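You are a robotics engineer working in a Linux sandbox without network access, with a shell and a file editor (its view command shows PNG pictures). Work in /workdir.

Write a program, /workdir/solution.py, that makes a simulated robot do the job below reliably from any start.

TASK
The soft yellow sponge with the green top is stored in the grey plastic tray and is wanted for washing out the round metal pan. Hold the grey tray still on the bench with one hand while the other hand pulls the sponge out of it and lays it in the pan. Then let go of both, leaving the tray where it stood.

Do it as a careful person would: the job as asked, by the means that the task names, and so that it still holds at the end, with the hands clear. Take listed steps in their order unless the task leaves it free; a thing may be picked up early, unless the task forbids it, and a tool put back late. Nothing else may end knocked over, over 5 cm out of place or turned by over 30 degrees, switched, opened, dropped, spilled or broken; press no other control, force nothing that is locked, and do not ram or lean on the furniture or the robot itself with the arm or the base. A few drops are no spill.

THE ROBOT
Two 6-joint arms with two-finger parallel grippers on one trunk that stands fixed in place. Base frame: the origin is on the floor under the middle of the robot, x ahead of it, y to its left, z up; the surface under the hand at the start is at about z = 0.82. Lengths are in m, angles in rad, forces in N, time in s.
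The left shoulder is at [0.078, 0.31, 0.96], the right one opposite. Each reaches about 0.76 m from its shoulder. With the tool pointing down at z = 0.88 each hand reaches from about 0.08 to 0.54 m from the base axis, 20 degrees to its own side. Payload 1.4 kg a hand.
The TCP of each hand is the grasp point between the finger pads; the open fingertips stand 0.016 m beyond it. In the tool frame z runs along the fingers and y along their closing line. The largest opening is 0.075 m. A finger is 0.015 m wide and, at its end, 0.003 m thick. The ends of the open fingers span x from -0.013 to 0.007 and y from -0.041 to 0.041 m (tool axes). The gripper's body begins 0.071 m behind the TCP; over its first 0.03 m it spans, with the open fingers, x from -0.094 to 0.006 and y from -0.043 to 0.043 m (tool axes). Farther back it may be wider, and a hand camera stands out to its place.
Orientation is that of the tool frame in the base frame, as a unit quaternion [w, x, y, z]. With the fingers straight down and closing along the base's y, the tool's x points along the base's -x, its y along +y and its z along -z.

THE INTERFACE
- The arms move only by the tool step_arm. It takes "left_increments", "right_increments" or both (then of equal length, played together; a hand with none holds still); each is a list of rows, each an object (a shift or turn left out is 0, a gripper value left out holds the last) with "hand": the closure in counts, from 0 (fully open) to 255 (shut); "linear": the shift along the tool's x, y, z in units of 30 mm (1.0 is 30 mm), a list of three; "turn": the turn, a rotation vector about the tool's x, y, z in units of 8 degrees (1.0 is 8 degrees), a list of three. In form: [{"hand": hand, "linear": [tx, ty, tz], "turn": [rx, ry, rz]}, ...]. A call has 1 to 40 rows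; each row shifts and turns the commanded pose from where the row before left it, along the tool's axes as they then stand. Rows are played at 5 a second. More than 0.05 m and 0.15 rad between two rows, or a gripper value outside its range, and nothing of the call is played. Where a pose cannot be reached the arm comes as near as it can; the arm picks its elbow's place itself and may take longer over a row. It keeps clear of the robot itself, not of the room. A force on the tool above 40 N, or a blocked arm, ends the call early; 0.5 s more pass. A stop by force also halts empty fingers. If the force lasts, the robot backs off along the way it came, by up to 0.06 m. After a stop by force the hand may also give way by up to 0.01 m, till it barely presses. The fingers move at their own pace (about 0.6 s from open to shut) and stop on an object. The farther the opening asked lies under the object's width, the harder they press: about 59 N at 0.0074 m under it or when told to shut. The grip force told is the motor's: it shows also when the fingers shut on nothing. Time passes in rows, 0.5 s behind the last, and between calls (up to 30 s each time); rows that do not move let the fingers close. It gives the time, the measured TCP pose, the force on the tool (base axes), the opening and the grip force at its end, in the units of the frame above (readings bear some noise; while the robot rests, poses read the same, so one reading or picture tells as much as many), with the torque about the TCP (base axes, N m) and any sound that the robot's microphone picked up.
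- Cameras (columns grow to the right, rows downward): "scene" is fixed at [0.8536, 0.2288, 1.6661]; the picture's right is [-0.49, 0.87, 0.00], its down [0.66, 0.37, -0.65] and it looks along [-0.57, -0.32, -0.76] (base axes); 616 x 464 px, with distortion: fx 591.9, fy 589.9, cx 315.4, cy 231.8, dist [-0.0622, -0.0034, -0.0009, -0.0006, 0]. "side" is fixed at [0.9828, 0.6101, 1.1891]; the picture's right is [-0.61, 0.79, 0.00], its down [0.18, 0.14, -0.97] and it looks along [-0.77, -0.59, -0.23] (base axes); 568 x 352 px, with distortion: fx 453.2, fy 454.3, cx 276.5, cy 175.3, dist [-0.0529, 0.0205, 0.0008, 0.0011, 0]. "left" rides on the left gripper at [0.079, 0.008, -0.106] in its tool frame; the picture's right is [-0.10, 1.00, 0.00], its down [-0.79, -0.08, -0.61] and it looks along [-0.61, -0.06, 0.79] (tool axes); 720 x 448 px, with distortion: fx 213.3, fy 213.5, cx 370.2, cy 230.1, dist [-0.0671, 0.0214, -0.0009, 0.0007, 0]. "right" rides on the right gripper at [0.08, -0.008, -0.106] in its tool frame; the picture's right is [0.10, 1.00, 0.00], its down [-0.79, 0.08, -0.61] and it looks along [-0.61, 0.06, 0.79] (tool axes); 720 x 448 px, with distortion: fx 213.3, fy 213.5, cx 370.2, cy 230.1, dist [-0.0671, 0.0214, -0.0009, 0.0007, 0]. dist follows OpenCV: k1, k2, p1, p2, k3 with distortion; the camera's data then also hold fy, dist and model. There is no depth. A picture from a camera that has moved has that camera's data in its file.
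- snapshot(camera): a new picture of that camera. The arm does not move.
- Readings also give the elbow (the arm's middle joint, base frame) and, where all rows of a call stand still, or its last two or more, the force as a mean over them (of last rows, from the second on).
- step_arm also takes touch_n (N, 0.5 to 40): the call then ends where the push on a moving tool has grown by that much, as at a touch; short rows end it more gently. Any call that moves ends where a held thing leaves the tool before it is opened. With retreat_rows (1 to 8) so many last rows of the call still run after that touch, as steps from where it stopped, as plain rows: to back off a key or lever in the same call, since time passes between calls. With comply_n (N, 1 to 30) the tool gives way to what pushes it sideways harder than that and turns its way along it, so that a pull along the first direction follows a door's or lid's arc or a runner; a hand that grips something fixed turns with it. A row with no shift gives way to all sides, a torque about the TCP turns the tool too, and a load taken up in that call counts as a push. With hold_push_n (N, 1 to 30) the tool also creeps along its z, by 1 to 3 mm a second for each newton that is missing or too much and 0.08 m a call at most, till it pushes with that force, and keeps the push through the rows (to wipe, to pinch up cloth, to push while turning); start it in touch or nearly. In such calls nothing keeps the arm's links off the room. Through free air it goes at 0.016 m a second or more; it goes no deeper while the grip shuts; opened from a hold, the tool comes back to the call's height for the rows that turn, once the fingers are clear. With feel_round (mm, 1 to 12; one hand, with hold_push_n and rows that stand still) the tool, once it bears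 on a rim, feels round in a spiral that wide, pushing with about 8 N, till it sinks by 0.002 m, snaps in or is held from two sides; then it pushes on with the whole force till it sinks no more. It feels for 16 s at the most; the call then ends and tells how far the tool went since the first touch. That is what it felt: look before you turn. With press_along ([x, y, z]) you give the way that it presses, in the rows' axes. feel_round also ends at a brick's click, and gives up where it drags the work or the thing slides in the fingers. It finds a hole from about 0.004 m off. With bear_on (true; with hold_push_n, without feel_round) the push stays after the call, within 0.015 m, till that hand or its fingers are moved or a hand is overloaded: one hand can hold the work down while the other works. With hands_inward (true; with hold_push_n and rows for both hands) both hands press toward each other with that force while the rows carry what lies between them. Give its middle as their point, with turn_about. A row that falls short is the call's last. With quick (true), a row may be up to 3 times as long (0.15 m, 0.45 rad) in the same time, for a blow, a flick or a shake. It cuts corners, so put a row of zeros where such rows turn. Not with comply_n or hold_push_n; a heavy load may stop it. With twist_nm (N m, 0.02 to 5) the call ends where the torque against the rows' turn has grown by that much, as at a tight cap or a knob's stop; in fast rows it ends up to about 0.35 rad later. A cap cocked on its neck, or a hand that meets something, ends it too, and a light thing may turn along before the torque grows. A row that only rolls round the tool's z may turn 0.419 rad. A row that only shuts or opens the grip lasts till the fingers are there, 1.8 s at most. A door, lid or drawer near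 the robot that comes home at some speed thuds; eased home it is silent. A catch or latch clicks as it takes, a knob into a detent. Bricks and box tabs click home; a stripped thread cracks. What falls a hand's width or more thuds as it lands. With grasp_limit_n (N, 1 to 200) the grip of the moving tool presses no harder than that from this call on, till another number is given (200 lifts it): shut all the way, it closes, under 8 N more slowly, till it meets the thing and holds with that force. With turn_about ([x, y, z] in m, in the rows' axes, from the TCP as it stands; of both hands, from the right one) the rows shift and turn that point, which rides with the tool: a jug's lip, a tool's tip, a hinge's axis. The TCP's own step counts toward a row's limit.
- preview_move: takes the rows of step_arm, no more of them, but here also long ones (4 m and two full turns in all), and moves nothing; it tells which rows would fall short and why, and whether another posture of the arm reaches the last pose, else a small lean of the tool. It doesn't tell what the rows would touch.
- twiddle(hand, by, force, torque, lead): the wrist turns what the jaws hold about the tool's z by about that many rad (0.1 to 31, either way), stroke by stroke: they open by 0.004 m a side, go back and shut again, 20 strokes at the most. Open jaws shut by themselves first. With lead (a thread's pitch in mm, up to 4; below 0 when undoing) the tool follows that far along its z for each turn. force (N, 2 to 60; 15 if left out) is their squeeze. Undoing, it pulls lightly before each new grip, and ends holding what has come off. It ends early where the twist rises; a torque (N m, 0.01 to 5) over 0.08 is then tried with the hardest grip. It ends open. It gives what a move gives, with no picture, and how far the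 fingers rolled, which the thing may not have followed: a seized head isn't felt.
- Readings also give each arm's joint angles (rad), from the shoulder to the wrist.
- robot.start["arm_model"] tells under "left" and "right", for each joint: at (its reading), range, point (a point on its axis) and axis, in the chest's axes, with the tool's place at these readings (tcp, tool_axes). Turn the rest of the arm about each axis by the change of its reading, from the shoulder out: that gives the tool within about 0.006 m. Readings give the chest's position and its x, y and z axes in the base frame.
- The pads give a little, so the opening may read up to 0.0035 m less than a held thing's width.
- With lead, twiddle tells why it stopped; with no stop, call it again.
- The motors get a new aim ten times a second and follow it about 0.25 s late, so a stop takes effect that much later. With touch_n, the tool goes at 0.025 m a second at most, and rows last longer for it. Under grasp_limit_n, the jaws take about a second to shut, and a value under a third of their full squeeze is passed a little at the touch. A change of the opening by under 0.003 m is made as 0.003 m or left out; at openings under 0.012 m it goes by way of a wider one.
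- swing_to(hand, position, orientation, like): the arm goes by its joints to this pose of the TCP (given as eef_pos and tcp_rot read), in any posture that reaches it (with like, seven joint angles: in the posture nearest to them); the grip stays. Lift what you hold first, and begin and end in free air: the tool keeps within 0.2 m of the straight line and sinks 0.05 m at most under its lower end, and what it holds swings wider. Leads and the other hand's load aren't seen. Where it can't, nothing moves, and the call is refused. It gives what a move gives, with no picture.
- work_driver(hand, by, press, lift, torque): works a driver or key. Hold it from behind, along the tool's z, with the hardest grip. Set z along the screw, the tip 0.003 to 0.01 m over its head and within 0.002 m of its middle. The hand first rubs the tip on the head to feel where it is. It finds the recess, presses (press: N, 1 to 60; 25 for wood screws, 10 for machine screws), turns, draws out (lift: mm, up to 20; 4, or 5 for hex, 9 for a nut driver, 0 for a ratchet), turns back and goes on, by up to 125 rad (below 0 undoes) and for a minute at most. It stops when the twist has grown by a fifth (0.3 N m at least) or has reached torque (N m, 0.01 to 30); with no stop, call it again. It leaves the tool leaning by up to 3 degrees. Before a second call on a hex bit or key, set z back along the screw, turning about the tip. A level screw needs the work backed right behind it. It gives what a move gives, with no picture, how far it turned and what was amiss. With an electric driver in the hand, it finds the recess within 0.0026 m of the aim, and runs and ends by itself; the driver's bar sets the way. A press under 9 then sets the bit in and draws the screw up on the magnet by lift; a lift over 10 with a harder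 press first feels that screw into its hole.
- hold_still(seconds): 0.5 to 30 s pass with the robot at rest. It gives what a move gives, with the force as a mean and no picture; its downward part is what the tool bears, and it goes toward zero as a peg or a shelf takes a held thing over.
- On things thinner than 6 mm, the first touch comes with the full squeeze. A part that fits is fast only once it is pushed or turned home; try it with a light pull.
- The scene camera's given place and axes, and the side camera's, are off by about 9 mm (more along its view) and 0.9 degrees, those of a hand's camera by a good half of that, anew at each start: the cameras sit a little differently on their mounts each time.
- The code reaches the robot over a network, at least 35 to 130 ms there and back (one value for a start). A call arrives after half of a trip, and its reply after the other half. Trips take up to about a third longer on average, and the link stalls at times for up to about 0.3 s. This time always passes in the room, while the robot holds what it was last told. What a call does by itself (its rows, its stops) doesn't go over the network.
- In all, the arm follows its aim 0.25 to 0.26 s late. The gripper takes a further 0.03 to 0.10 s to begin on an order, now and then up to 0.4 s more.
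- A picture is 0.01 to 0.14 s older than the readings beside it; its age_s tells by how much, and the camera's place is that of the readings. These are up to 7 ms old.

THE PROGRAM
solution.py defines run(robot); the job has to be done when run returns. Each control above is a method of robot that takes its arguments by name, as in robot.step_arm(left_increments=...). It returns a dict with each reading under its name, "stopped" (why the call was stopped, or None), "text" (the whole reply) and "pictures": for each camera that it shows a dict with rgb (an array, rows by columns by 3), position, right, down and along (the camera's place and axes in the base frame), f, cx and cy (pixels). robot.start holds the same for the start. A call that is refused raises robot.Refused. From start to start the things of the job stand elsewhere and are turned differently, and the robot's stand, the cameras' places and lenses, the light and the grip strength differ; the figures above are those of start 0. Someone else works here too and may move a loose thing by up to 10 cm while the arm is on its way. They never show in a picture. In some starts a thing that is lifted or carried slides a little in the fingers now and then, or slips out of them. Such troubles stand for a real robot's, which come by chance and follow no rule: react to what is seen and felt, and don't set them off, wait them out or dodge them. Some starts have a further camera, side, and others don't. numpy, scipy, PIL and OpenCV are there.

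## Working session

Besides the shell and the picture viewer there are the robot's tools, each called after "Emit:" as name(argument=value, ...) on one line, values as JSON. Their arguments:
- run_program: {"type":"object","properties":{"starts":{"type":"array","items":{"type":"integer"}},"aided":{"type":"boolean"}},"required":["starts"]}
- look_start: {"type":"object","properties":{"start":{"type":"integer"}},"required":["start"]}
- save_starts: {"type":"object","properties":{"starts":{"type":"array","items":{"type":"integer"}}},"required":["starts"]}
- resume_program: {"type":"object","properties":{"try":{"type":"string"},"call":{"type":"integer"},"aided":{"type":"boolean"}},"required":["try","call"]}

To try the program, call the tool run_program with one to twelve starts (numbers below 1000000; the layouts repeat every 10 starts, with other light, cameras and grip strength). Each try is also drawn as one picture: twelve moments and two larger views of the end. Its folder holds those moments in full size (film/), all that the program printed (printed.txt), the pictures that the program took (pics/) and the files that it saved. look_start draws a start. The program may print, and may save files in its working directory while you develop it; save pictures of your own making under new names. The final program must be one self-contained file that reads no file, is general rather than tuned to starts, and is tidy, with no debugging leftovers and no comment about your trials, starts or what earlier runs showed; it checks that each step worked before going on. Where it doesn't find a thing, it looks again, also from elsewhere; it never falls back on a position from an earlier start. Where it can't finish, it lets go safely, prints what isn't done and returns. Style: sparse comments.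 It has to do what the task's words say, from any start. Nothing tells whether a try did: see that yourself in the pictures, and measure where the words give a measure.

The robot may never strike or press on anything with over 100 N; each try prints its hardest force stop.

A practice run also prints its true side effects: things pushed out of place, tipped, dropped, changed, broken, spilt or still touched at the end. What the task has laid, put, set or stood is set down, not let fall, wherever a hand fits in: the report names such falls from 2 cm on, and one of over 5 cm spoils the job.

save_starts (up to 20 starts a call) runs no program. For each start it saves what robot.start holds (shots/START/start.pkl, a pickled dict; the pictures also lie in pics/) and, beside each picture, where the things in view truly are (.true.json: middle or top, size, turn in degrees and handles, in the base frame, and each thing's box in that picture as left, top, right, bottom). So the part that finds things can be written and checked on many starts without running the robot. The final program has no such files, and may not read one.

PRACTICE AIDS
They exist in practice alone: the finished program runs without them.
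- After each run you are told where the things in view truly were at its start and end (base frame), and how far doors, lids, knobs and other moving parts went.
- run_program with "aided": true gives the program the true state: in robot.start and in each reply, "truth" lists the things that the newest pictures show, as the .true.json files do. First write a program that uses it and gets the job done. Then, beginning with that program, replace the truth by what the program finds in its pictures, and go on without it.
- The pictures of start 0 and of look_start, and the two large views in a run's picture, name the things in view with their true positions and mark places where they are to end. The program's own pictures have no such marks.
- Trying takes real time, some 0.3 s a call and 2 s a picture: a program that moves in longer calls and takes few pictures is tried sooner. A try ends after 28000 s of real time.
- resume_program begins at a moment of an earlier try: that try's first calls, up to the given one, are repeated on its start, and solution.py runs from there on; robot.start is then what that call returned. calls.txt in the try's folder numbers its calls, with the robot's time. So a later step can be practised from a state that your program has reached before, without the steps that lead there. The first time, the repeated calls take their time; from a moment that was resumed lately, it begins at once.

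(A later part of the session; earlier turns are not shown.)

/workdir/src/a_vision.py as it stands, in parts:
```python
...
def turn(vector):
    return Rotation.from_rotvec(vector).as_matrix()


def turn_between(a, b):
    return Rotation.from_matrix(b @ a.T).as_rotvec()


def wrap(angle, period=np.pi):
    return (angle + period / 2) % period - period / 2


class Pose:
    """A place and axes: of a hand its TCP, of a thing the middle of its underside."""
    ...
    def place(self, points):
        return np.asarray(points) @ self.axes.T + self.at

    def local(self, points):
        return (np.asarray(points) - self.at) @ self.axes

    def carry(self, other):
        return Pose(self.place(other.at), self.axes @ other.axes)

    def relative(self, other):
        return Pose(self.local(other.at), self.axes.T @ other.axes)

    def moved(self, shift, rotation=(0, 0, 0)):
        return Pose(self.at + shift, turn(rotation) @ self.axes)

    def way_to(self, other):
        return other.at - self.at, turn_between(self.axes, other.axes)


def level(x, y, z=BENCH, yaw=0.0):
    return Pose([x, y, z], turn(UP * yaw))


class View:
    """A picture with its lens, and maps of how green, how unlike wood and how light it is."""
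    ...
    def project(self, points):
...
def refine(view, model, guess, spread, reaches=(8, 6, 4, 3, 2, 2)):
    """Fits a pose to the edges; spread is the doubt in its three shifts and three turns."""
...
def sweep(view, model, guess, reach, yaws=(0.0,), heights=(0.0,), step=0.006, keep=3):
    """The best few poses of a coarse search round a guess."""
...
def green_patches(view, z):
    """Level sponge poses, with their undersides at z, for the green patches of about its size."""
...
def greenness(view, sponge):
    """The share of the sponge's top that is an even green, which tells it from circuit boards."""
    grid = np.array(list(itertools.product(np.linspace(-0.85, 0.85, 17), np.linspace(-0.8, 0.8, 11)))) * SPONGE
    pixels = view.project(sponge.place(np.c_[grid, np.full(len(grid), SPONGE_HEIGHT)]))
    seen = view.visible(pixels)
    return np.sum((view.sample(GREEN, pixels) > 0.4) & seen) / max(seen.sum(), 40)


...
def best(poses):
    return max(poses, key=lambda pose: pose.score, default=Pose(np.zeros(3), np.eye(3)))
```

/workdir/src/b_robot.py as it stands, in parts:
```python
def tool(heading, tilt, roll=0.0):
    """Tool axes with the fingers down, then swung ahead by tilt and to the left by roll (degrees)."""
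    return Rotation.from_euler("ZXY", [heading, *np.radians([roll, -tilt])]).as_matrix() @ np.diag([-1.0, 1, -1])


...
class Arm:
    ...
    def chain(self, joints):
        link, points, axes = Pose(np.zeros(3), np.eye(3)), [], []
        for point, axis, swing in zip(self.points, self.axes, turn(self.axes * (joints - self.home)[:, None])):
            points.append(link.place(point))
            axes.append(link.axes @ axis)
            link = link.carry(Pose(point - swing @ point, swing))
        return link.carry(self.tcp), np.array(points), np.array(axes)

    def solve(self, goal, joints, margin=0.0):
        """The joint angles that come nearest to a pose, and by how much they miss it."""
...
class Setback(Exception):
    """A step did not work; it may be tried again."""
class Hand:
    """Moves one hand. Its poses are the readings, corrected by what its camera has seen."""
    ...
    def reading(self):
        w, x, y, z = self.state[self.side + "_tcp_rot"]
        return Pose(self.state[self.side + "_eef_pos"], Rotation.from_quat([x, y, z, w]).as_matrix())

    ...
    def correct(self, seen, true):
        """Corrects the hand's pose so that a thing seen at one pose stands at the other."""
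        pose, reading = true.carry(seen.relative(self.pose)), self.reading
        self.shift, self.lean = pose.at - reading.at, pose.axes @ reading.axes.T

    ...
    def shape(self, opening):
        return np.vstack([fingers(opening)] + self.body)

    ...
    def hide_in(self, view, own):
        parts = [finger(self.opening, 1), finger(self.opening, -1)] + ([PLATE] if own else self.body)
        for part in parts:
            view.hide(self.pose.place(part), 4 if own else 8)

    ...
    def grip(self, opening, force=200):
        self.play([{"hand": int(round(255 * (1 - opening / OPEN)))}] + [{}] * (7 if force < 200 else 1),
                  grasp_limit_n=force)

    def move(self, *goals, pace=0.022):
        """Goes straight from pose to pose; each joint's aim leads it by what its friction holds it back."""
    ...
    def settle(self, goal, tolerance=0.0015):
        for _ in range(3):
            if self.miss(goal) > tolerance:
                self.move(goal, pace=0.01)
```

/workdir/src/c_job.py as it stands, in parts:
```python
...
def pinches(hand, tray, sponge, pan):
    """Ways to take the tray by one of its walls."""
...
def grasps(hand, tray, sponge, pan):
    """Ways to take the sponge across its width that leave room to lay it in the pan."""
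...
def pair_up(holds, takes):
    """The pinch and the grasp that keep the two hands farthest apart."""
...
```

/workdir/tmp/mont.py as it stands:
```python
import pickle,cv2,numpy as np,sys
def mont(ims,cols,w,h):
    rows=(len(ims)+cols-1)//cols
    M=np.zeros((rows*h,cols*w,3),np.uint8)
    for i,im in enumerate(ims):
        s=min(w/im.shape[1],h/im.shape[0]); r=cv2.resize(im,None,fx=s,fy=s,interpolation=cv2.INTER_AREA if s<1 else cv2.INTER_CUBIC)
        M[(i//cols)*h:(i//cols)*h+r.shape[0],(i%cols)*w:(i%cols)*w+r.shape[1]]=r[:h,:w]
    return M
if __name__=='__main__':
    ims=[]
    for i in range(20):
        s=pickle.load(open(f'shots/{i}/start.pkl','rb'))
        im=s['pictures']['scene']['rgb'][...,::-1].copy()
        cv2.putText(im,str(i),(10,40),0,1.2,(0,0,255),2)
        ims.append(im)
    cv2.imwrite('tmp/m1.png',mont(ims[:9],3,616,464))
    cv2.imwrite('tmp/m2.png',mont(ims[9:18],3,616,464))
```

```bash
cd /workdir; cat > src/d_flow.py <<'E'


LOOSE = [0.02, 0.02, 0.02, 0.08, 0.08, 0.1]
UPRIGHT = [0.01, 0.01, 0.02, 0, 0, 0.1]


def find_sponge(view, spread, z=BENCH + TRAY_FLOOR):
    fits = [refine(view, sponge_model, patch, spread) for patch in green_patches(view, z)]
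    return best(fit for fit in fits if greenness(view, fit) > 0.8)


def find(view, model, guess, spread, reach, yaws=(0.0,), heights=(0.0,), keep=4):
    return best(refine(view, model, pose, spread, (5, 4, 3, 2, 2))
                for pose in sweep(view, model, guess, reach, yaws, heights, keep=keep))


def on_bench(view, seen, z=BENCH):
    """Slides a pose that a fixed camera saw along its line of sight to the height where it must stand."""
    return Pose(view.eye + (seen.at - view.eye) * (z - view.eye[2]) / (seen.at[2] - view.eye[2]), seen.axes, seen.score)


class Job:
    def __init__(self, robot):
        self.robot, self.state = robot, dict(robot.start)
        self.hands = [Hand(robot, side, self.state) for side in ("left", "right")]

    def survey(self):
        view = View(self.robot.snapshot(camera="scene")["pictures"]["scene"])
        sponge = find_sponge(view, UPRIGHT)
        tray = find(view, tray_model, sponge.moved(-TRAY_FLOOR * UP), UPRIGHT, 0.03, np.arange(-3, 4) * 0.1)
        pan = find(view, pan_model, level(0.4, 0), UPRIGHT, 0.5, keep=5)
        note("survey", sponge, tray, pan)
        if min(sponge.score, tray.score, pan.score) < 0.5:
            raise Setback("the scene camera does not show the sponge, the tray and the pan")
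        self.tray, self.pan = on_bench(view, tray), on_bench(view, pan)
        self.sponge = self.tray.carry(tray.relative(Pose([*sponge.at[:2], tray.at[2] + TRAY_FLOOR], sponge.axes)))
        self.holder, self.taker = self.hands[::1 if self.pan.at[1] < self.tray.at[1] else -1]

    def view(self, hand):
        view = hand.view()
        self.hands[hand is self.hands[0]].hide_in(view, own=False)
        return view

    def level_by(self, hand, seen):
        """Corrects the hand's height and lean by a thing that stands on the bench; gives that thing's pose."""
        upright = turn(turn_between(seen.axes, level(0, 0, 0, seen.yaw).axes))
        x, y, _ = hand.pose.at + upright @ (seen.at - hand.pose.at)
        true = level(x, y, BENCH, seen.yaw)
        hand.correct(seen, true)
        return true

    def see_tray(self, hand, known=False):
        """Looks at the tray. Where its place is known, the look corrects the hand instead."""
        view = self.view(hand)
        seen = refine(view, tray_model, self.tray, LOOSE)
        if seen.score < 0.85:
            heights = np.arange(-2, 3) * 0.012
            seen = best([seen, find(view, tray_model, self.tray, LOOSE, 0.036, (-0.1, 0, 0.1), heights)])
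            sponge = find_sponge(view, LOOSE)
            if sponge.score > 0.4:
                guess = level(*sponge.at[:2], BENCH, self.tray.yaw + wrap(sponge.yaw - self.tray.yaw))
                seen = best([seen, find(view, tray_model, guess, LOOSE, 0.03, (-0.1, 0, 0.1), heights)])
        sponge = refine(view, sponge_model, seen.carry(self.tray.relative(self.sponge)), [0.01, 0.01, 0.001, 0, 0, 0.1])
        note("tray", hand, view, seen, sponge)
        if seen.score < 0.6:
            raise Setback("the tray is not in view")
        before = self.tray
        if known:
            hand.correct(seen, self.tray)
        else:
            self.tray = self.level_by(hand, seen)
        self.sponge = self.tray.carry(seen.relative(sponge) if sponge.score > 0.5 else before.relative(self.sponge))
        return np.linalg.norm(self.tray.at - before.at)

    def see_pan(self):
        hand = self.taker
        view = self.view(hand)
        spread = [0.02, 0.02, 0.01, 0.04, 0.04, 0]
        seen = refine(view, pan_model, self.pan, spread)
        if seen.score < 0.8:
            seen = best([seen, find(view, pan_model, self.pan, spread, 0.13, heights=(-0.012, 0, 0.012))])
        note("pan", hand, view, seen)
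        if seen.score < 0.55:
            raise Setback("the pan is not in view")
        before, self.pan = self.pan, self.level_by(hand, seen)
        return np.linalg.norm(self.pan.at - before.at)

    def stand_by(self):
        """Brings both hands to where their cameras overlook the tray."""
        goals = {hand: Pose(self.tray.at + [-0.04, 0.115 * hand.sign, 0.16], tool(0, 30)) for hand in self.hands}
        for hand in sorted(goals, key=lambda hand: hand.sign * (hand.pose.at[1] - goals[hand].at[1])):
            hand.move(goals[hand], pace=0.03)

    def hold_tray(self):
        hand = self.holder
        self.survey()
        self.stand_by()
        self.see_tray(hand)
        self.see_tray(self.taker, known=True)
        gap, hold, take = pair_up(pinches(hand, self.tray, self.sponge, self.pan),
                                  grasps(self.taker, self.tray, self.sponge, self.pan))
        note("plan", gap, self.tray.relative(hold.pose), self.tray.relative(take.pose), take.rise)
        pinch = self.tray.relative(hold.pose)
        self.take, self.take_rise = self.sponge.relative(take.pose), take.rise
        hand.grip(PINCH_OPENING)
        hand.move(self.tray.carry(pinch).moved(hold.rise + 0.03 * UP))
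        self.see_tray(hand)
        hand.move(self.tray.carry(pinch).moved(hold.rise))
        self.see_tray(hand)
        goal = self.tray.carry(pinch)
        hand.move(goal.moved(0.03 * UP), pace=0.012)
        hand.settle(goal.moved(0.03 * UP))
        hand.move(goal, pace=0.008)
        note("at", hand, goal)
        hand.settle(goal, 0.002)
        note("at", hand, goal)
        note("snap", self, hand)
        hand.grip(0, PINCH_FORCE)
        note("at", hand, goal)
        note("snap", self, hand)

    def take_sponge(self):
        hand = self.taker
        self.see_tray(hand, known=True)
        hand.move(self.sponge.carry(self.take).moved(self.take_rise + [0, 0.03 * hand.sign, 0.015]))
        self.see_tray(hand, known=True)
        hand.move(self.sponge.carry(self.take).moved(self.take_rise), pace=0.012)
        self.see_tray(hand, known=True)
        goal = self.sponge.carry(self.take)
        hand.move(goal.moved(0.7 * self.take_rise), pace=0.012)
        hand.settle(goal.moved(0.7 * self.take_rise))
        hand.move(goal, pace=0.008)
        note("at", hand, goal)
        hand.settle(goal, 0.002)
        note("at", hand, goal)
        note("snap", self, hand)
        hand.grip(0, GRASP_FORCE)
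        note("at", hand, goal)
        note("snap", self, hand)
        self.held = hand.pose.relative(self.sponge)
        hand.move(goal.moved(self.take_rise), pace=0.01)
        note("at", hand, goal.moved(self.take_rise))
        note("snap", self, hand)

    def lay_sponge(self):
        hand = self.taker
        yaw = self.sponge.yaw
        def over(at, height):
            return level(*at[:2], BENCH + height, yaw).carry(self.held.relative(Pose(np.zeros(3), np.eye(3))))
        hand.move(over(self.pan.at + [0, -0.08 * hand.sign, 0], 0.07))
        self.see_pan()
        hand.move(over(self.pan.at, 0.07))
        self.see_pan()
        note("snap", self, hand)
        hand.settle(over(self.pan.at, 0.06))
        goal = over(self.pan.at, PAN_FLOOR)
        hand.move(goal, pace=0.008)
        note("at", hand, goal)
        note("snap", self, hand)
        hand.grip(RELEASE_OPENING)
        note("snap", self, hand)
        hand.move(goal.moved(0.08 * UP), pace=0.012)
        note("snap", self, hand)

    def let_go(self):
        hand = self.holder
        hand.grip(PINCH_OPENING)
        hand.move(hand.pose.moved(0.07 * UP), pace=0.012)


def run(robot):
    job = Job(robot)
    job.hold_tray()
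    job.take_sponge()
    job.lay_sponge()
    job.let_go()
E
cat > src/z_debug.py <<'E'


import pickle as _pk
_LOG = []
_R = {}
np.set_printoptions(precision=1, suppress=True, linewidth=220)


def _p(p):
    return f"{p.at * 1000} r{np.degrees(Rotation.from_matrix(p.axes).as_rotvec())} s{p.score:.2f}"


def _t(p):
    return f"{p.at * 1000} {Rotation.from_matrix(p.axes @ np.diag([-1., 1, -1])).as_euler('ZXY', degrees=True)}"


def _draw(im, v, t, model, col):
    for u in v.project(t.place(model(t.local(v.eye))[0])):
        cv2.circle(im, tuple(int(k) for k in np.rint((u + .5) * 2 - .5)), 1, col, -1)


def _save(tag, v, items):
    im = cv2.resize(np.clip(v.rgb[..., ::-1], 0, 255).astype(np.uint8), None, fx=2, fy=2, interpolation=cv2.INTER_CUBIC)
    for c in cv2.findContours(v.hidden, cv2.RETR_LIST, cv2.CHAIN_APPROX_NONE)[0]:
        cv2.polylines(im, [c * 2], True, (255, 255, 0), 1)
    for t, m, col in items:
        _draw(im, v, t, m, col)
    _R['n'] = _R.get('n', 0) + 1
    cv2.putText(im, f"{_R['n']} {tag}", (330, 60), 0, 1.2, (0, 0, 255), 2)
    cv2.imwrite(f"v{_R['n']:02d}_{tag}.jpg", im)
    return _R['n']


def _say(*a):
    _R.setdefault('out', []).append(' '.join(str(x) for x in a))


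def note(tag, *a):
    if tag == 'survey':
        _say(tag, *map(_p, a))
    elif tag == 'tray':
        h, v, seen, sp = a
        n = _save(tag, v, [(seen, tray_model, (0, 0, 255)), (sp, sponge_model, (255, 0, 255))])
        _say(n, tag, h.side, _p(seen), '| sp', _p(Pose(seen.relative(sp).at, seen.relative(sp).axes, sp.score)))
    elif tag == 'pan':
        h, v, seen = a[:3]
        n = _save(tag, v, [(seen, pan_model, (0, 0, 255))] + [(x, sponge_model, (255, 0, 255)) for x in a[3:]])
        _say(n, tag, h.side, _p(seen), *map(_p, a[3:]))
    elif tag == 'sponge':
        h, v, seen = a[:3]
        n = _save(tag, v, [(seen, sponge_model, (255, 0, 255))])
        _say(n, tag, h.side, _p(seen), *a[3:])
    elif tag == 'plan':
        _say(tag, '%.1f' % (a[0] * 1000), _t(a[1]), _t(a[2]), a[3] * 1000)
    elif tag == 'at':
        h, g = a
        s, r = g.way_to(h.pose)
        _say(tag, h.side, s * 1000, np.degrees(r), 'F', np.array(h.state[h.side + '_contact_force']), 'w %.1f' % (h.opening * 1000), h.state[h.side + '_grip_force'])
    elif tag == 'snap':
        j, h = a
        _say(_save(tag, j.view(h), []), 'snap')
    else:
        _say(tag, *a)


class _Spy:
    def __init__(self, robot):
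        self.r, self.start, self.Refused = robot, robot.start, robot.Refused
        self.truth = {}
        self.see(robot.start)

    def see(self, x):
        for t in x.get('truth') or []:
            if t['name'] in ('parts tray', 'sponge', 'soil pan'):
                c = np.array(t['centre'])
                if t['name'] not in self.truth or np.linalg.norm(c - self.truth[t['name']]) > 0.0015:
                    self.truth[t['name']] = c
                    _say('   TRUTH', t['name'], c * 1000, t.get('yaw', ''), t.get('tilt', ''), t.get('top_z', ''))

    def __getattr__(self, name):
        def call(**k):
            x = getattr(self.r, name)(**k)
            _LOG.append((name, k, {n: v for n, v in x.items() if n != 'arm_model'}))
            self.see(x)
            if name != 'snapshot':
                odd = [l[:200] for l in x['text'].split('\n') if not re.match(r'(left_|right_|clock|chest)', l) and l.strip()]
                if x.get('stopped') or odd:
                    _say('   TEXT', x.get('clock'), x.get('stopped'), odd)
            return x
        return call


import re
_run = run


def run(robot):
    try:
        _run(_Spy(robot))
    finally:
        _pk.dump((robot.start, _LOG), open('log.pkl', 'wb'))
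        open('notes.txt', 'w').write('\n'.join(_R.get('out', [])) + '\n')
E
cat > tmp/build.sh <<'E'
cd /workdir; if [ "$1" = final ]; then cat src/[a-d]_*.py | python tmp/strip.py > solution.py; else cat src/[a-d]_*.py src/z_debug.py > solution.py; fi; python -c "import solution" && wc -l solution.py
E
sh tmp/build.sh
```

```text
889 solution.py
```

Emit:
run_program(starts=[0], aided=true)

```text
start 0: the program crashed; ended at 0 s after 0 calls; force stops 0; side effects: none; picture: runs/005_start0/film.png
truly, at the start (base frame, m): parts tray middle [0.392, 0.12, 0.84], turned 0.0 degrees; sponge middle [0.393, 0.12, 0.84]; soil pan middle [0.418, -0.186, 0.845], turned -18.0 degrees; battery cell middle [0.552, -0.22, 0.852], turned -70.0 degrees; circuit board middle [0.592, -0.1, 0.828], turned -89.0 degrees; red servo horn middle [0.593, 0.346, 0.863], turned to 50.0 degrees (shut -80.0, open 80.0); servo middle [0.59, 0.36, 0.838], turned -96.0 degrees; circuit board middle [0.592, 0.0, 0.828], turned -90.0 degrees; battery cell middle [0.552, -0.4, 0.852], turned -70.0 degrees; blue servo horn middle [0.587, 0.265, 0.863], turned to -40.0 degrees (shut -80.0, open 80.0); servo middle [0.59, 0.28, 0.838], turned -86.0 degrees; board programmer flash key middle [0.692, -0.125, 0.865], slid to -0.0 (shut 0.0, open 0.003); circuit board middle [0.592, 0.1, 0.828], turned -92.0 degrees; cell tester contact arm middle [0.724, -0.25, 0.935], turned to 110.0 degrees (shut 0.0, open 110.0)
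truly, at the end (base frame, m): parts tray middle [0.392, 0.12, 0.84], turned 0.0 degrees; sponge middle [0.393, 0.12, 0.84]; soil pan middle [0.418, -0.186, 0.845], turned -18.0 degrees; battery cell middle [0.552, -0.22, 0.852], turned -70.0 degrees; circuit board middle [0.592, -0.1, 0.828], turned -89.0 degrees; red servo horn middle [0.593, 0.346, 0.863], turned to 50.0 degrees (shut -80.0, open 80.0); servo middle [0.59, 0.36, 0.838], turned -96.0 degrees; circuit board middle [0.592, 0.0, 0.828], turned -90.0 degrees; battery cell middle [0.552, -0.4, 0.852], turned -70.0 degrees; blue servo horn middle [0.587, 0.265, 0.863], turned to -40.0 degrees (shut -80.0, open 80.0); servo middle [0.59, 0.28, 0.838], turned -86.0 degrees; board programmer flash key middle [0.692, -0.125, 0.865], slid to -0.0 (shut 0.0, open 0.003); circuit board middle [0.592, 0.1, 0.828], turned -92.0 degrees; cell tester contact arm middle [0.724, -0.25, 0.935], turned to 110.0 degrees (shut 0.0, open 110.0)
truly, parts that move: red servo horn turns from -80 (shut) to 80 (open) degrees: 50 at the start, 50 to 50 on the way, 50 at the end; blue servo horn turns from -80 (shut) to 80 (open) degrees: -40 at the start, -40 to -40 on the way, -40 at the end; board programmer flash key slides from 0 (shut) to 3 (open) mm: -0 at the start, -0 to -0 on the way, -0 at the end; cell tester contact arm turns from 0 (shut) to 110 (open) degrees: 110 at the start, 110 to 110 on the way, 110 at the end
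Traceback (most recent call last):
  File "solution.py", line 886, in run
    _run(_Spy(robot))
    ~~~~^^^^^^^^^^^^^
  File "solution.py", line 784, in run
    job.hold_tray()
    ~~~~~~~~~~~~~^^
  File "solution.py", line 706, in hold_tray
    hand = self.holder
           ^^^^^^^^^^^
AttributeError: 'Job' object has no attribute 'holder'
```

```bash
cd /workdir; python - <<'E'
s=open('src/d_flow.py').read()
s=s.replace("""        hand = self.holder
        self.survey()
""","""        self.survey()
        hand = self.holder
""")
open('src/d_flow.py','w').write(s)
E
sh tmp/build.sh
```

```text
889 solution.py
```

Emit:
run_program(starts=[0], aided=true)

```text
start 0: the program crashed; ended at 32 s after 20 calls; force stops 0; side effects: tray is still touched; picture: runs/006_start0/film.png
truly, at the start (base frame, m): parts tray middle [0.392, 0.12, 0.84], turned 0.0 degrees; sponge middle [0.393, 0.12, 0.84]; soil pan middle [0.418, -0.186, 0.845], turned -18.0 degrees; battery cell middle [0.552, -0.22, 0.852], turned -70.0 degrees; circuit board middle [0.592, -0.1, 0.828], turned -89.0 degrees; red servo horn middle [0.593, 0.346, 0.863], turned to 50.0 degrees (shut -80.0, open 80.0); servo middle [0.59, 0.36, 0.838], turned -96.0 degrees; circuit board middle [0.592, 0.0, 0.828], turned -90.0 degrees; battery cell middle [0.552, -0.4, 0.852], turned -70.0 degrees; blue servo horn middle [0.587, 0.265, 0.863], turned to -40.0 degrees (shut -80.0, open 80.0); servo middle [0.59, 0.28, 0.838], turned -86.0 degrees; board programmer flash key middle [0.692, -0.125, 0.865], slid to -0.0 (shut 0.0, open 0.003); circuit board middle [0.592, 0.1, 0.828], turned -92.0 degrees; cell tester contact arm middle [0.724, -0.25, 0.935], turned to 110.0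 degrees (shut 0.0, open 110.0)
truly, at the end (base frame, m): parts tray middle [0.392, 0.12, 0.84], turned 0.0 degrees; sponge middle [0.393, 0.119, 0.84]; soil pan middle [0.418, -0.186, 0.845], turned -18.0 degrees; circuit board middle [0.592, 0.1, 0.828], turned -92.0 degrees; circuit board middle [0.592, 0.0, 0.828], turned -90.0 degrees; blue servo horn middle [0.587, 0.265, 0.863], turned to -40.0 degrees (shut -80.0, open 80.0); servo middle [0.59, 0.28, 0.838], turned -86.0 degrees; circuit board middle [0.592, -0.1, 0.828], turned -89.0 degrees; servo tester dial middle [0.7, 0.19, 0.882], turned to 0.0 degrees (shut 0.0, open 120.0); red servo horn middle [0.593, 0.346, 0.863], turned to 50.0 degrees (shut -80.0, open 80.0); board programmer safety lid middle [0.713, -0.002, 0.876], turned to -0.0 degrees (shut 0.0, open 100.0); servo middle [0.59, 0.36, 0.838], turned -96.0 degrees; battery cell middle [0.552, -0.22, 0.852], turned -70.0 degrees; board programmer flash key middle [0.692, -0.125, 0.865], slid to -0.0 (shut 0.0, open 0.003); board programmer firmware dial middle [0.742, -0.106, 0.872], turned to 0.0 degrees (shut 0.0, open 120.0)
truly, parts that move: red servo horn turns from -80 (shut) to 80 (open) degrees: 50 at the start, 50 to 50 on the way, 50 at the end; blue servo horn turns from -80 (shut) to 80 (open) degrees: -40 at the start, -40 to -40 on the way, -40 at the end; board programmer flash key slides from 0 (shut) to 3 (open) mm: -0 at the start, -0 to -0 on the way, -0 at the end; cell tester contact arm turns from 0 (shut) to 110 (open) degrees: 110 at the start, 110 to 110 on the way, 110 at the end; board programmer safety lid turns from 0 (shut) to 100 (open) degrees: -0 at the start, -0 to -0 on the way, -0 at the end; board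 programmer firmware dial turns from 0 (shut) to 120 (open) degrees: 0 at the start, 0 to 0 on the way, 0 at the end; servo tester dial turns from 0 (shut) to 120 (open) degrees: 0 at the start, 0 to 0 on the way, 0 at the end
Traceback (most recent call last):
  File "solution.py", line 886, in run
    _run(_Spy(robot))
    ~~~~^^^^^^^^^^^^^
  File "solution.py", line 785, in run
    job.take_sponge()
    ~~~~~~~~~~~~~~~^^
  File "solution.py", line 739, in take_sponge
    self.see_tray(hand, known=True)
    ~~~~~~~~~~~~~^^^^^^^^^^^^^^^^^^
  File "solution.py", line 677, in see_tray
    raise Setback("the tray is not in view")
<run_path>.Setback: the tray is not in view
```

```bash
cd /workdir; cat runs/006_start0/notes.txt
```

```text
   TRUTH parts tray [392. 120. 840.] 0.0 0 
   TRUTH sponge [393. 120. 840.]   0.856
   TRUTH soil pan [ 418. -186.  845.] -18.0 0 
survey [398.5 116.3 829.4] r[ 0.   0.  -0.2] s0.99 [395.  114.9 816. ] r[-0.  -0.   0.4] s0.84 [ 430.  -188.5  831.4] r[-0.  0. -0.] s1.00
   TEXT 3.1 None ["right joints allow a turn about the tool's z of: [1.222, -2.967]"]
   TEXT 5.8 None ["left joints allow a turn about the tool's z of: [2.443, -1.92]"]
1 tray left [403.  115.6 823.1] r[-1.  -0.6  2.8] s0.94 | sp [ 1.4 -1.4  3.9] r[-0.  0. -1.] s1.00
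2 tray right [403.8 150.  842.9] r[ 5.5 -2.6 -2.9] s1.00 | sp [1.9 0.7 4.1] r[ 0.   0.  -0.9] s1.00
plan 14.9 [-73.5  25.5  37.1] [-90.   0. -55.] [16.9  0.5 33.9] [ -0.9   7.  -15. ] [ 0.2 -6.7 55. ]
   TEXT 14.7 None ["left joints allow a turn about the tool's z of: [2.443, -1.92]"]
   TEXT 19.3 None ["left joints allow a turn about the tool's z of: [0.873, -3.491]"]
3 tray left [385.3 120.3 817.1] r[0.9 2.5 1.4] s0.94 | sp [ 1.5 -1.7  3.9] r[ 0.  0. -1.] s0.99
   TEXT 21.0 None ["left joints allow a turn about the tool's z of: [0.698, -3.491]"]
4 tray left [390.  117.7 819.1] r[0.4 0.4 1.1] s0.75 | sp [ 2.3 -7.6  4. ] r[ 0.  0. -1.] s0.85
   TEXT 22.8 None ["left joints allow a turn about the tool's z of: [0.698, -3.491]"]
   TEXT 24.6 None ["left joints allow a turn about the tool's z of: [0.698, -3.491]"]
at left [ 0.4 -0.8  0.5] [-0.1  0.1  0.1] F [-0.7  1.3  1.4] w 21.2 0.0
at left [ 0.4 -0.8  0.5] [-0.1  0.1  0.1] F [-0.7  1.3  1.4] w 21.2 0.0
5 snap
   TEXT 27.8 None ["left joints allow a turn about the tool's z of: [0.698, -3.491]"]
at left [-0.  -0.9 -0.7] [-0.3  0.3  0.3] F [0.8 0.5 0.2] w 3.7 16.7
6 snap
7 tray right [402.4 118.3 820.3] r[ 0.4 -0.1  2.8] s0.99 | sp [2.  0.7 3.9] r[ 0.   0.  -0.9] s1.00
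   TEXT 30.2 None ["right joints allow a turn about the tool's z of: [1.047, -2.967]"]
8 tray right [392.3 112.3 825.3] r[-1.9  1.8  0.3] s0.94 | sp [ 0.5 -0.2  3.9] r[-0.   0.  -0.5] s1.00
   TEXT 32.0 None ["right joints allow a turn about the tool's z of: [1.047, 0.0]"]
9 tray right [420.8 138.4 853.9] r[-3.2 -1.   0.9] s0.59 | sp [-1.5  1.5  4. ] r[ 0.  -0.   0.4] s0.47
```

```bash
cd /workdir; cat > tmp/vm.py <<'E'
import sys,glob,cv2;sys.path.insert(0,'tmp')
from mont import mont
run=glob.glob('runs/'+sys.argv[1]+'*')[0];ns=[int(x) for x in sys.argv[2:]]
fs=sorted(glob.glob(run+'/v*.jpg'))
if ns:fs=[f for f in fs if int(f.split('/v')[-1][:2]) in ns]
ims=[cv2.imread(f) for f in fs];ims=[i[0:800,300:1180] if i.shape[1]==1440 else i for i in ims]
c=3 if len(ims)>4 else 2;w=600 if c==3 else 800
cv2.imwrite('tmp/m1.png',mont(ims,c,w,int(w*800/880)))
E
python tmp/vm.py 006 3 4 5 7 8 9; sed -i 's/(left_|right_|clock|chest)/(left|right|clock|chest)/' src/z_debug.py
```

```text
(no output)
```

View /workdir/tmp/m1.png

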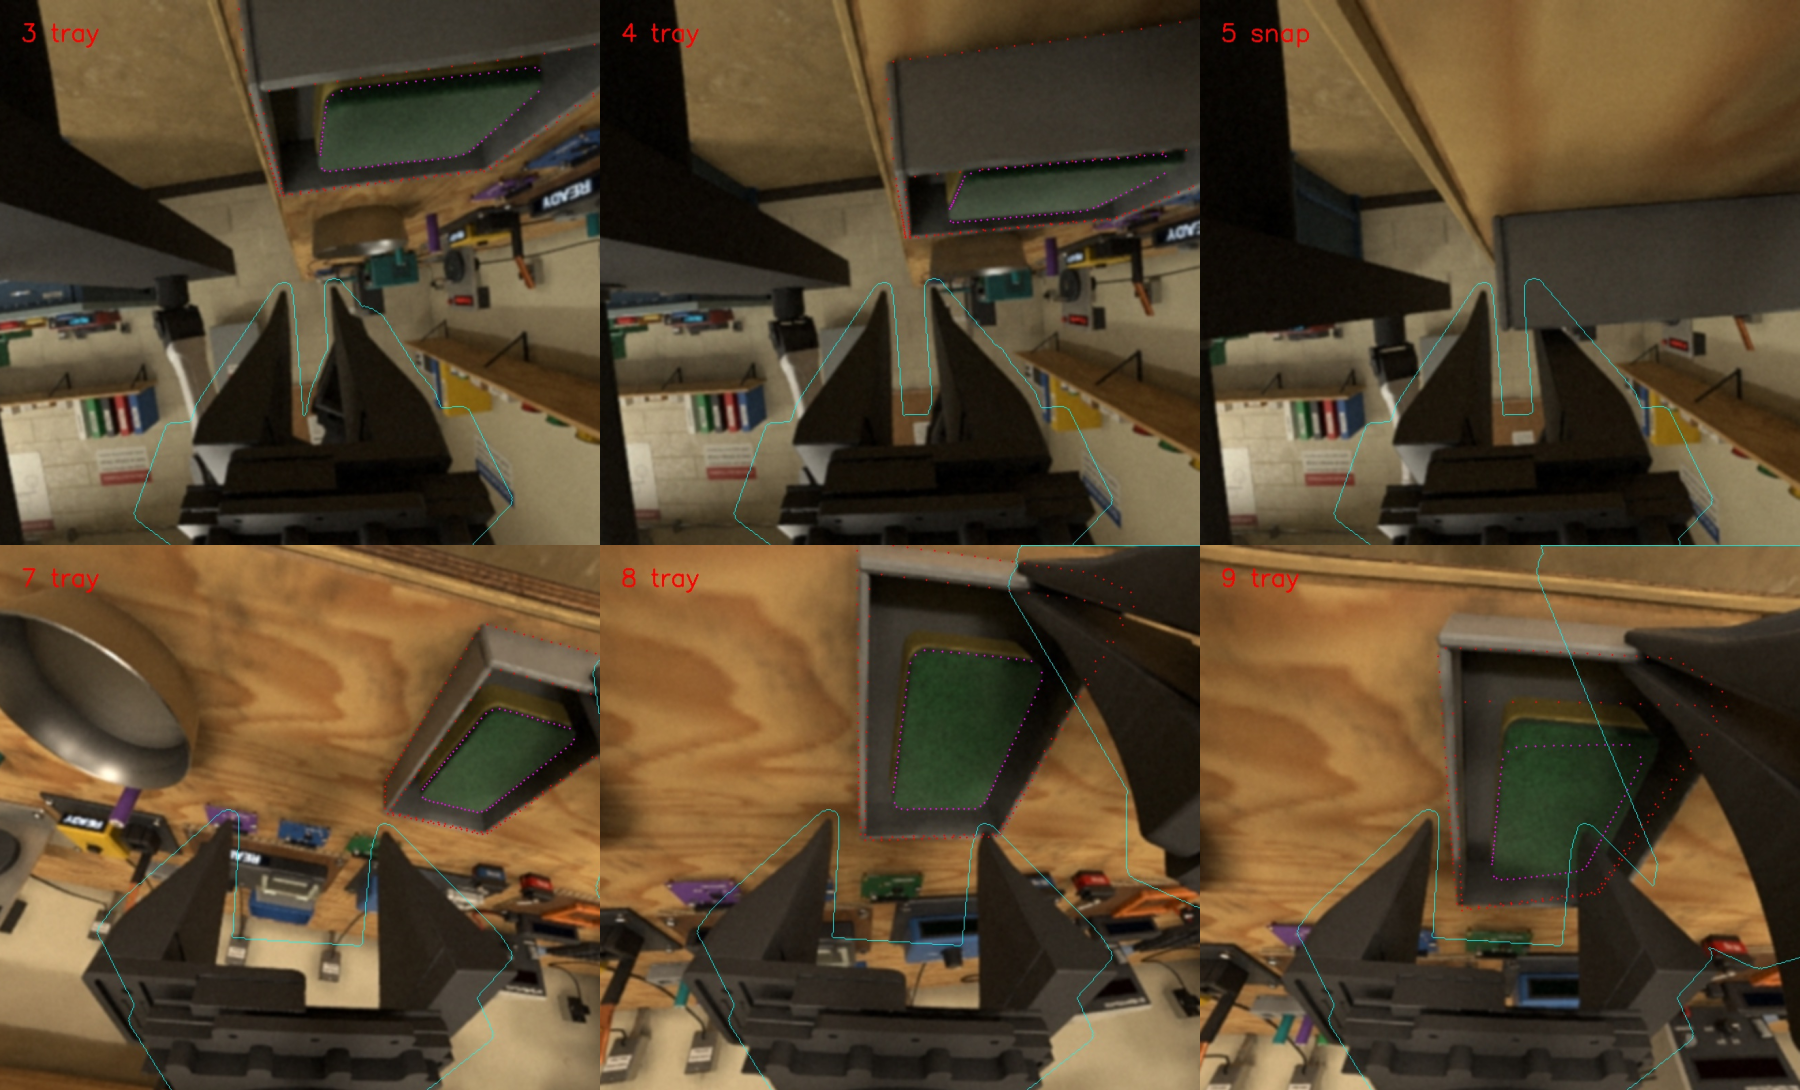

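View /workdir/runs/006_start0/film.png

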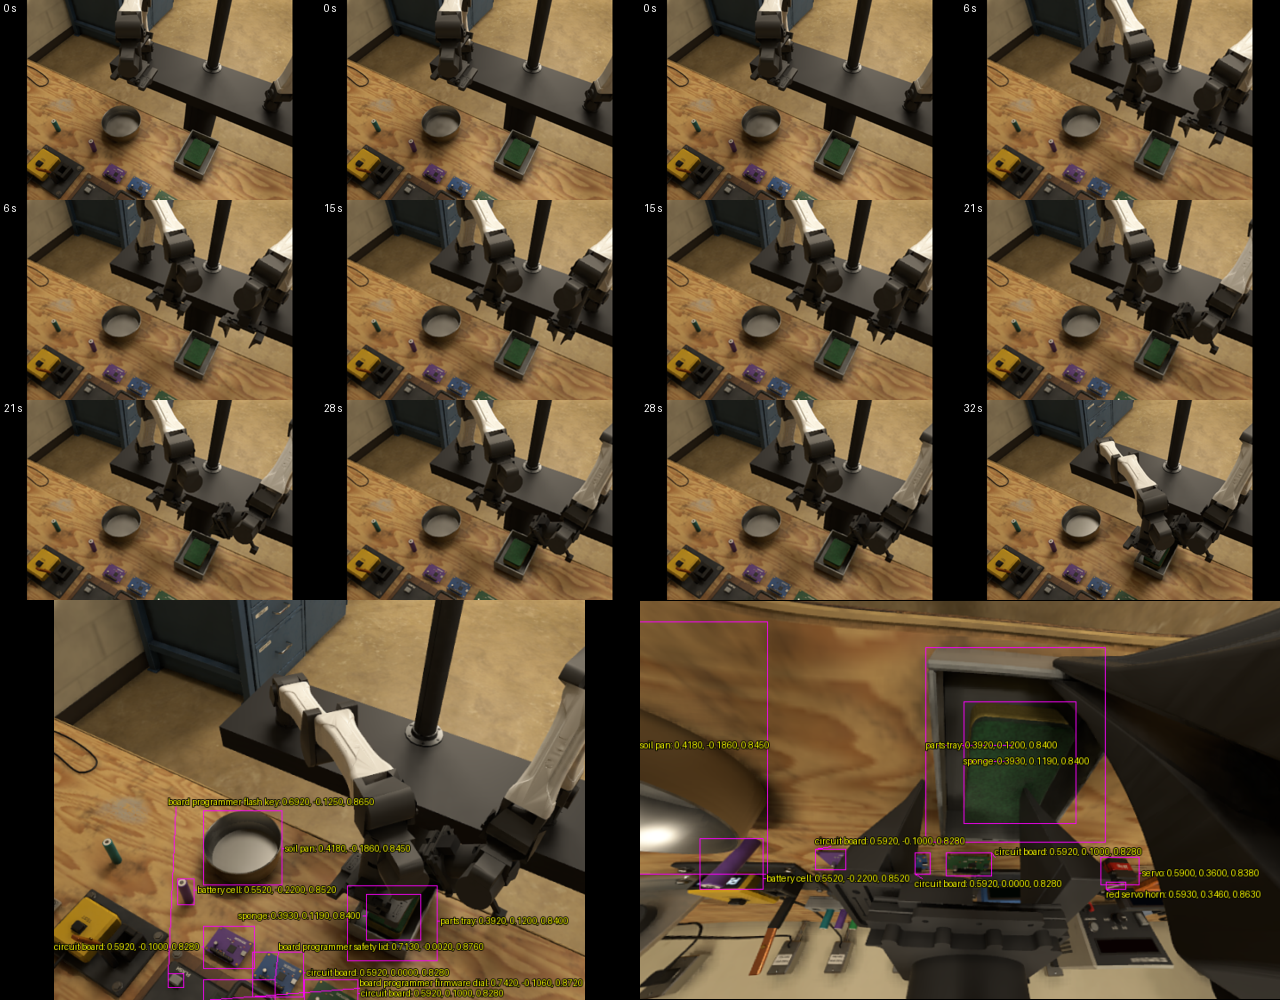

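```bash
cd /workdir; cat > tmp/lg.py <<'E'
import pickle,glob,sys,numpy as np
np.set_printoptions(precision=1,suppress=True,linewidth=220)
def load(run):return pickle.load(open(glob.glob('runs/'+run+'*')[0]+'/log.pkl','rb'))
E
python - <<'E'
import sys;sys.path.insert(0,'tmp')
from lg import *
s,L=load('006')
for n,k,x in L[-6:]:
    if n=='snapshot':print('snap',np.array(x['pictures'][k['camera']]['position'])*1000,x['pictures'][k['camera']].get('age_s'));continue
    print([ (len(v),np.sum([r.get('linear',[0,0,0]) for r in v],0)*30) if isinstance(v,list) else v for v in k.values()]);print(x['text'])
E
```

```text
snap [321.4 272.4 853.3] 0.078
snap [ 234.9   -6.9 1032.5] 0.103
[(8, array([-14.2,  91.9,  74.3]))]
clock: 30.2
left_eef_pos: [0.3165, 0.1402, 0.8571]
left_tcp_rot: [0.316, 0.613, 0.641, -0.337]
left_contact_force: [0.2, 0.4, 1.1]
left_mean force: [0.27, 0.71, 0.96]
left_moment: [0.02, 0.01, 0.02]
left_grip_width: 0.0037
left_grip_force: 16.9
left_joint angles: [0.187, 0.126, 0.0, 2.381, 0.389, 0.632, -1.213]
left_elbow: [0.1118, 0.2899, 1.2221]
right_eef_pos: [0.4046, 0.1006, 0.9301]
right_tcp_rot: [0.157, 0.043, 0.981, 0.108]
right_contact_force: [-5.8, -6.5, -1.8]
right_mean force: [-6.77, -6.93, -2.59]
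right_moment: [0.0, -0.07, 0.04]
right_grip_width: 0.075
right_grip_force: 0.1
right_joint angles: [0.827, 0.831, 0.0, 0.869, 1.07, 1.669, 0.895]
right_elbow: [0.2051, -0.1421, 1.1379]
right joints allow a turn about the tool's z of: [1.047, -2.967]
chest position: [-0.0001, -0.0, 0.9599]
chest axes: [[1.0, 0.0, 0.0], [0.0, 1.0, 0.0], [0.0, 0.0, 1.0]]
snap [ 295.4   80.4 1003. ] 0.082
[(5, array([ 6.5, 23.8, 14.7]))]
clock: 32.0
left_eef_pos: [0.3165, 0.1402, 0.8571]
left_tcp_rot: [0.316, 0.613, 0.641, -0.337]
left_contact_force: [0.3, 1.7, 1.0]
left_mean force: [0.22, 0.7, 1.41]
left_moment: [0.0, -0.03, 0.04]
left_grip_width: 0.0037
left_grip_force: 16.5
left_joint angles: [0.187, 0.126, 0.0, 2.381, 0.389, 0.632, -1.213]
left_elbow: [0.1118, 0.2899, 1.2221]
right_eef_pos: [0.4095, 0.13, 0.9247]
right_tcp_rot: [0.151, 0.054, 0.982, 0.103]
right_contact_force: [-4.6, -5.4, -1.0]
right_mean force: [-5.92, -7.13, -0.95]
right_moment: [0.2, -0.07, 0.0]
right_grip_width: 0.075
right_grip_force: 0.1
right_joint angles: [0.857, 1.114, 0.0, 0.353, 1.325, 1.682, 0.948]
right_elbow: [0.228, -0.106, 1.077]
right joints allow a turn about the tool's z of: [1.047, 0.0]
chest position: [-0.0001, -0.0, 0.9599]
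chest axes: [[1.0, 0.0, 0.0], [0.0, 1.0, 0.0], [0.0, 0.0, 1.0]]
snap [302.2 114.4 996.1] 0.082
```

```bash
cd /workdir; cat > tmp/rp.py <<'E'
import sys;sys.path.insert(0,'tmp')
from lg import *
exec(''.join(open(f).read() for f in sorted(glob.glob('src/[a-d]_*.py'))))
exec(open('src/z_debug.py').read().split('class _Spy')[0])
from mont import mont
class Rb:
    def __init__(s,start):s.start=start
    def snapshot(s,camera):return s.x
def views(run):
    s,L=load(run);rb=Rb(s);st=dict(s);H={k:Hand(rb,k,st) for k in('left','right')}
    for n,k,x in L:
        if n!='snapshot':st.update(x);continue
        if k['camera'] in H:
            rb.x=x;yield H[k['camera']],H[k['camera']].view(),x
E
python - <<'E'
exec(open('tmp/rp.py').read())
ims=[]
for i,(h,v,x) in enumerate(views('006')):
    W=level(.392,.12);c=[]
    sp=find_sponge(v,[.03,.03,.03,.2,.2,.2])
    for rx,ry in itertools.product((-.15,0,.15),repeat=2):
        c.append(find(v,tray_model,W.moved([0,0,0],[rx,ry,0]),LOOSE,0.06,(-.1,0,.1),np.arange(-4,5)*.012))
    t=best(c);true=W.carry(t.relative(h.pose));s,r=h.reading.way_to(true)
    _,P,A=h.arm.chain(h.joints);J=np.vstack([np.cross(A,h.reading.at-P).T,A.T])
    print(i+1,h.side,'%.2f'%t.score,_t(true),'off',s*1000,np.degrees(r),'q',np.degrees(h.joints),'dq',np.degrees(np.linalg.solve(J,np.r_[s,r])))
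E
```

```text
1 left 0.95 [354.3 233.6 979.6] [ -3.1   1.6 -28.7] off [-3.3  3.1  1.7] [ 1.6  0.9 -3.1] q [ 15.4  -9.7 116.   44.9  97.5  13.4] dq [-0.1 -0.  -0.6  1.5 -0.4 -3.5]
2 right 1.00 [358.8 -16.6 974. ] [  2.9  -5.5 -27.1] off [  2.2 -17.8  -6.4] [-5.8  2.8  2.9] q [ 50.1  20.9  80.8  57.9 112.5  46.1] dq [-1.5  2.1 -2.4  4.6 -0.  -5. ]
3 left 0.96 [327.4 142.6 941.7] [-87.9   2.9 -56.2] off [ 1.2  2.3 -1.7] [-0.  -2.4 -0.8] q [ 10.2  -4.3 126.7  38.5  36.3 -67.3] dq [-0.4 -0.7  1.2 -1.2 -0.  -2.1]
4 left 0.63 [316.4  87.6 904.2] [-91.4  -0.  -47.3] off [  1.4 -54.   -8.1] [ 7.8 -1.8 -2.7] q [ 10.3  -1.1 130.5  36.1  36.  -70.1] dq [ 15.4  -0.9   0.3 -14.   10.9  17.6]
5 left 0.56 [296.4 148.  856.1] [-90.6  -0.8 -47.6] off [-20.6   7.7  -2.2] [ 7.3 -1.6 -2. ] q [ 10.6   7.  136.2  22.8  36.3 -69.8] dq [ 2.7 -5.3  2.6  4.1  7.4 -1.9]
6 left 0.67 [319.3 143.9 852.9] [-89.9  -0.6 -47.6] off [ 2.7  3.7 -4.2] [ 7.4 -1.9 -1.5] q [ 10.6   7.2 136.4  22.3  36.2 -69.5] dq [ 2.8 -0.9 -2.   3.2  7.7 -1. ]
7 right 0.91 [358.5 -15.  974.8] [  2.9  -5.7 -27.1] off [  1.6 -16.9  -6.1] [-6.   2.8  2.8] q [ 50.1  21.   80.6  57.9 112.5  46.1] dq [-1.3  2.5 -3.   5.1  0.1 -4.8]
8 right 0.80 [404.3  84.4 917.6] [  0.6   8.9 -17. ] off [ -0.3 -16.2 -12.5] [-4.1  0.9  3.7] q [47.4 47.6 49.8 61.3 95.6 51.3] dq [-0.8  0.8  0.4  1.8  0.3 -5. ]
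9 right 0.71 [394.8  92.2 874.7] [ -1.6   3.6 -11.3] off [-14.7 -37.8 -50. ] [-8.7  6.1  3.5] q [49.1 63.8 20.2 75.9 96.4 54.3] dq [ -1.4 -14.9  39.2 -14.3  -0.7  -5. ]
```

```bash
cd /workdir; python - <<'E'
exec(open('tmp/rp.py').read())
ims=[]
for i,(h,v,x) in enumerate(views('006')):
    if i<7:continue
    im=np.clip(x['pictures']['right']['rgb'][...,::-1]*1.6,0,255).astype(np.uint8)
    im=cv2.resize(im[0:260,280:560],None,fx=3,fy=3,interpolation=cv2.INTER_CUBIC);ims.append(im)
    print({k:x['pictures']['right'][k] for k in('position','along')})
    for t in x['truth']:
        if t['name'] in('parts tray','sponge'):print(t)
cv2.imwrite('tmp/m1.png',np.hstack(ims))
E
```

```text
{'position': array([0.3, 0.1, 1. ]), 'along': array([ 0.8,  0.1, -0.5])}
{'name': 'parts tray', 'centre': [0.392, 0.12, 0.84], 'size': [0.15, 0.11, 0.04], 'yaw': 0.0, 'tilt': 0, 'foot_top_z': [0.82, 0.86]}
{'name': 'sponge', 'centre': [0.393, 0.119, 0.84], 'corners': [[0.437, 0.089, 0.853], [0.438, 0.149, 0.853], [0.349, 0.15, 0.827], [0.348, 0.09, 0.827]], 'top_z': 0.856}
{'position': array([0.3, 0.1, 1. ]), 'along': array([ 0.8,  0.1, -0.5])}
{'name': 'parts tray', 'centre': [0.392, 0.12, 0.84], 'size': [0.15, 0.11, 0.04], 'yaw': 0.0, 'tilt': 0, 'foot_top_z': [0.82, 0.86]}
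{'name': 'sponge', 'centre': [0.393, 0.119, 0.84], 'corners': [[0.437, 0.089, 0.827], [0.438, 0.149, 0.827], [0.348, 0.15, 0.827], [0.347, 0.09, 0.827]], 'top_z': 0.856}
```

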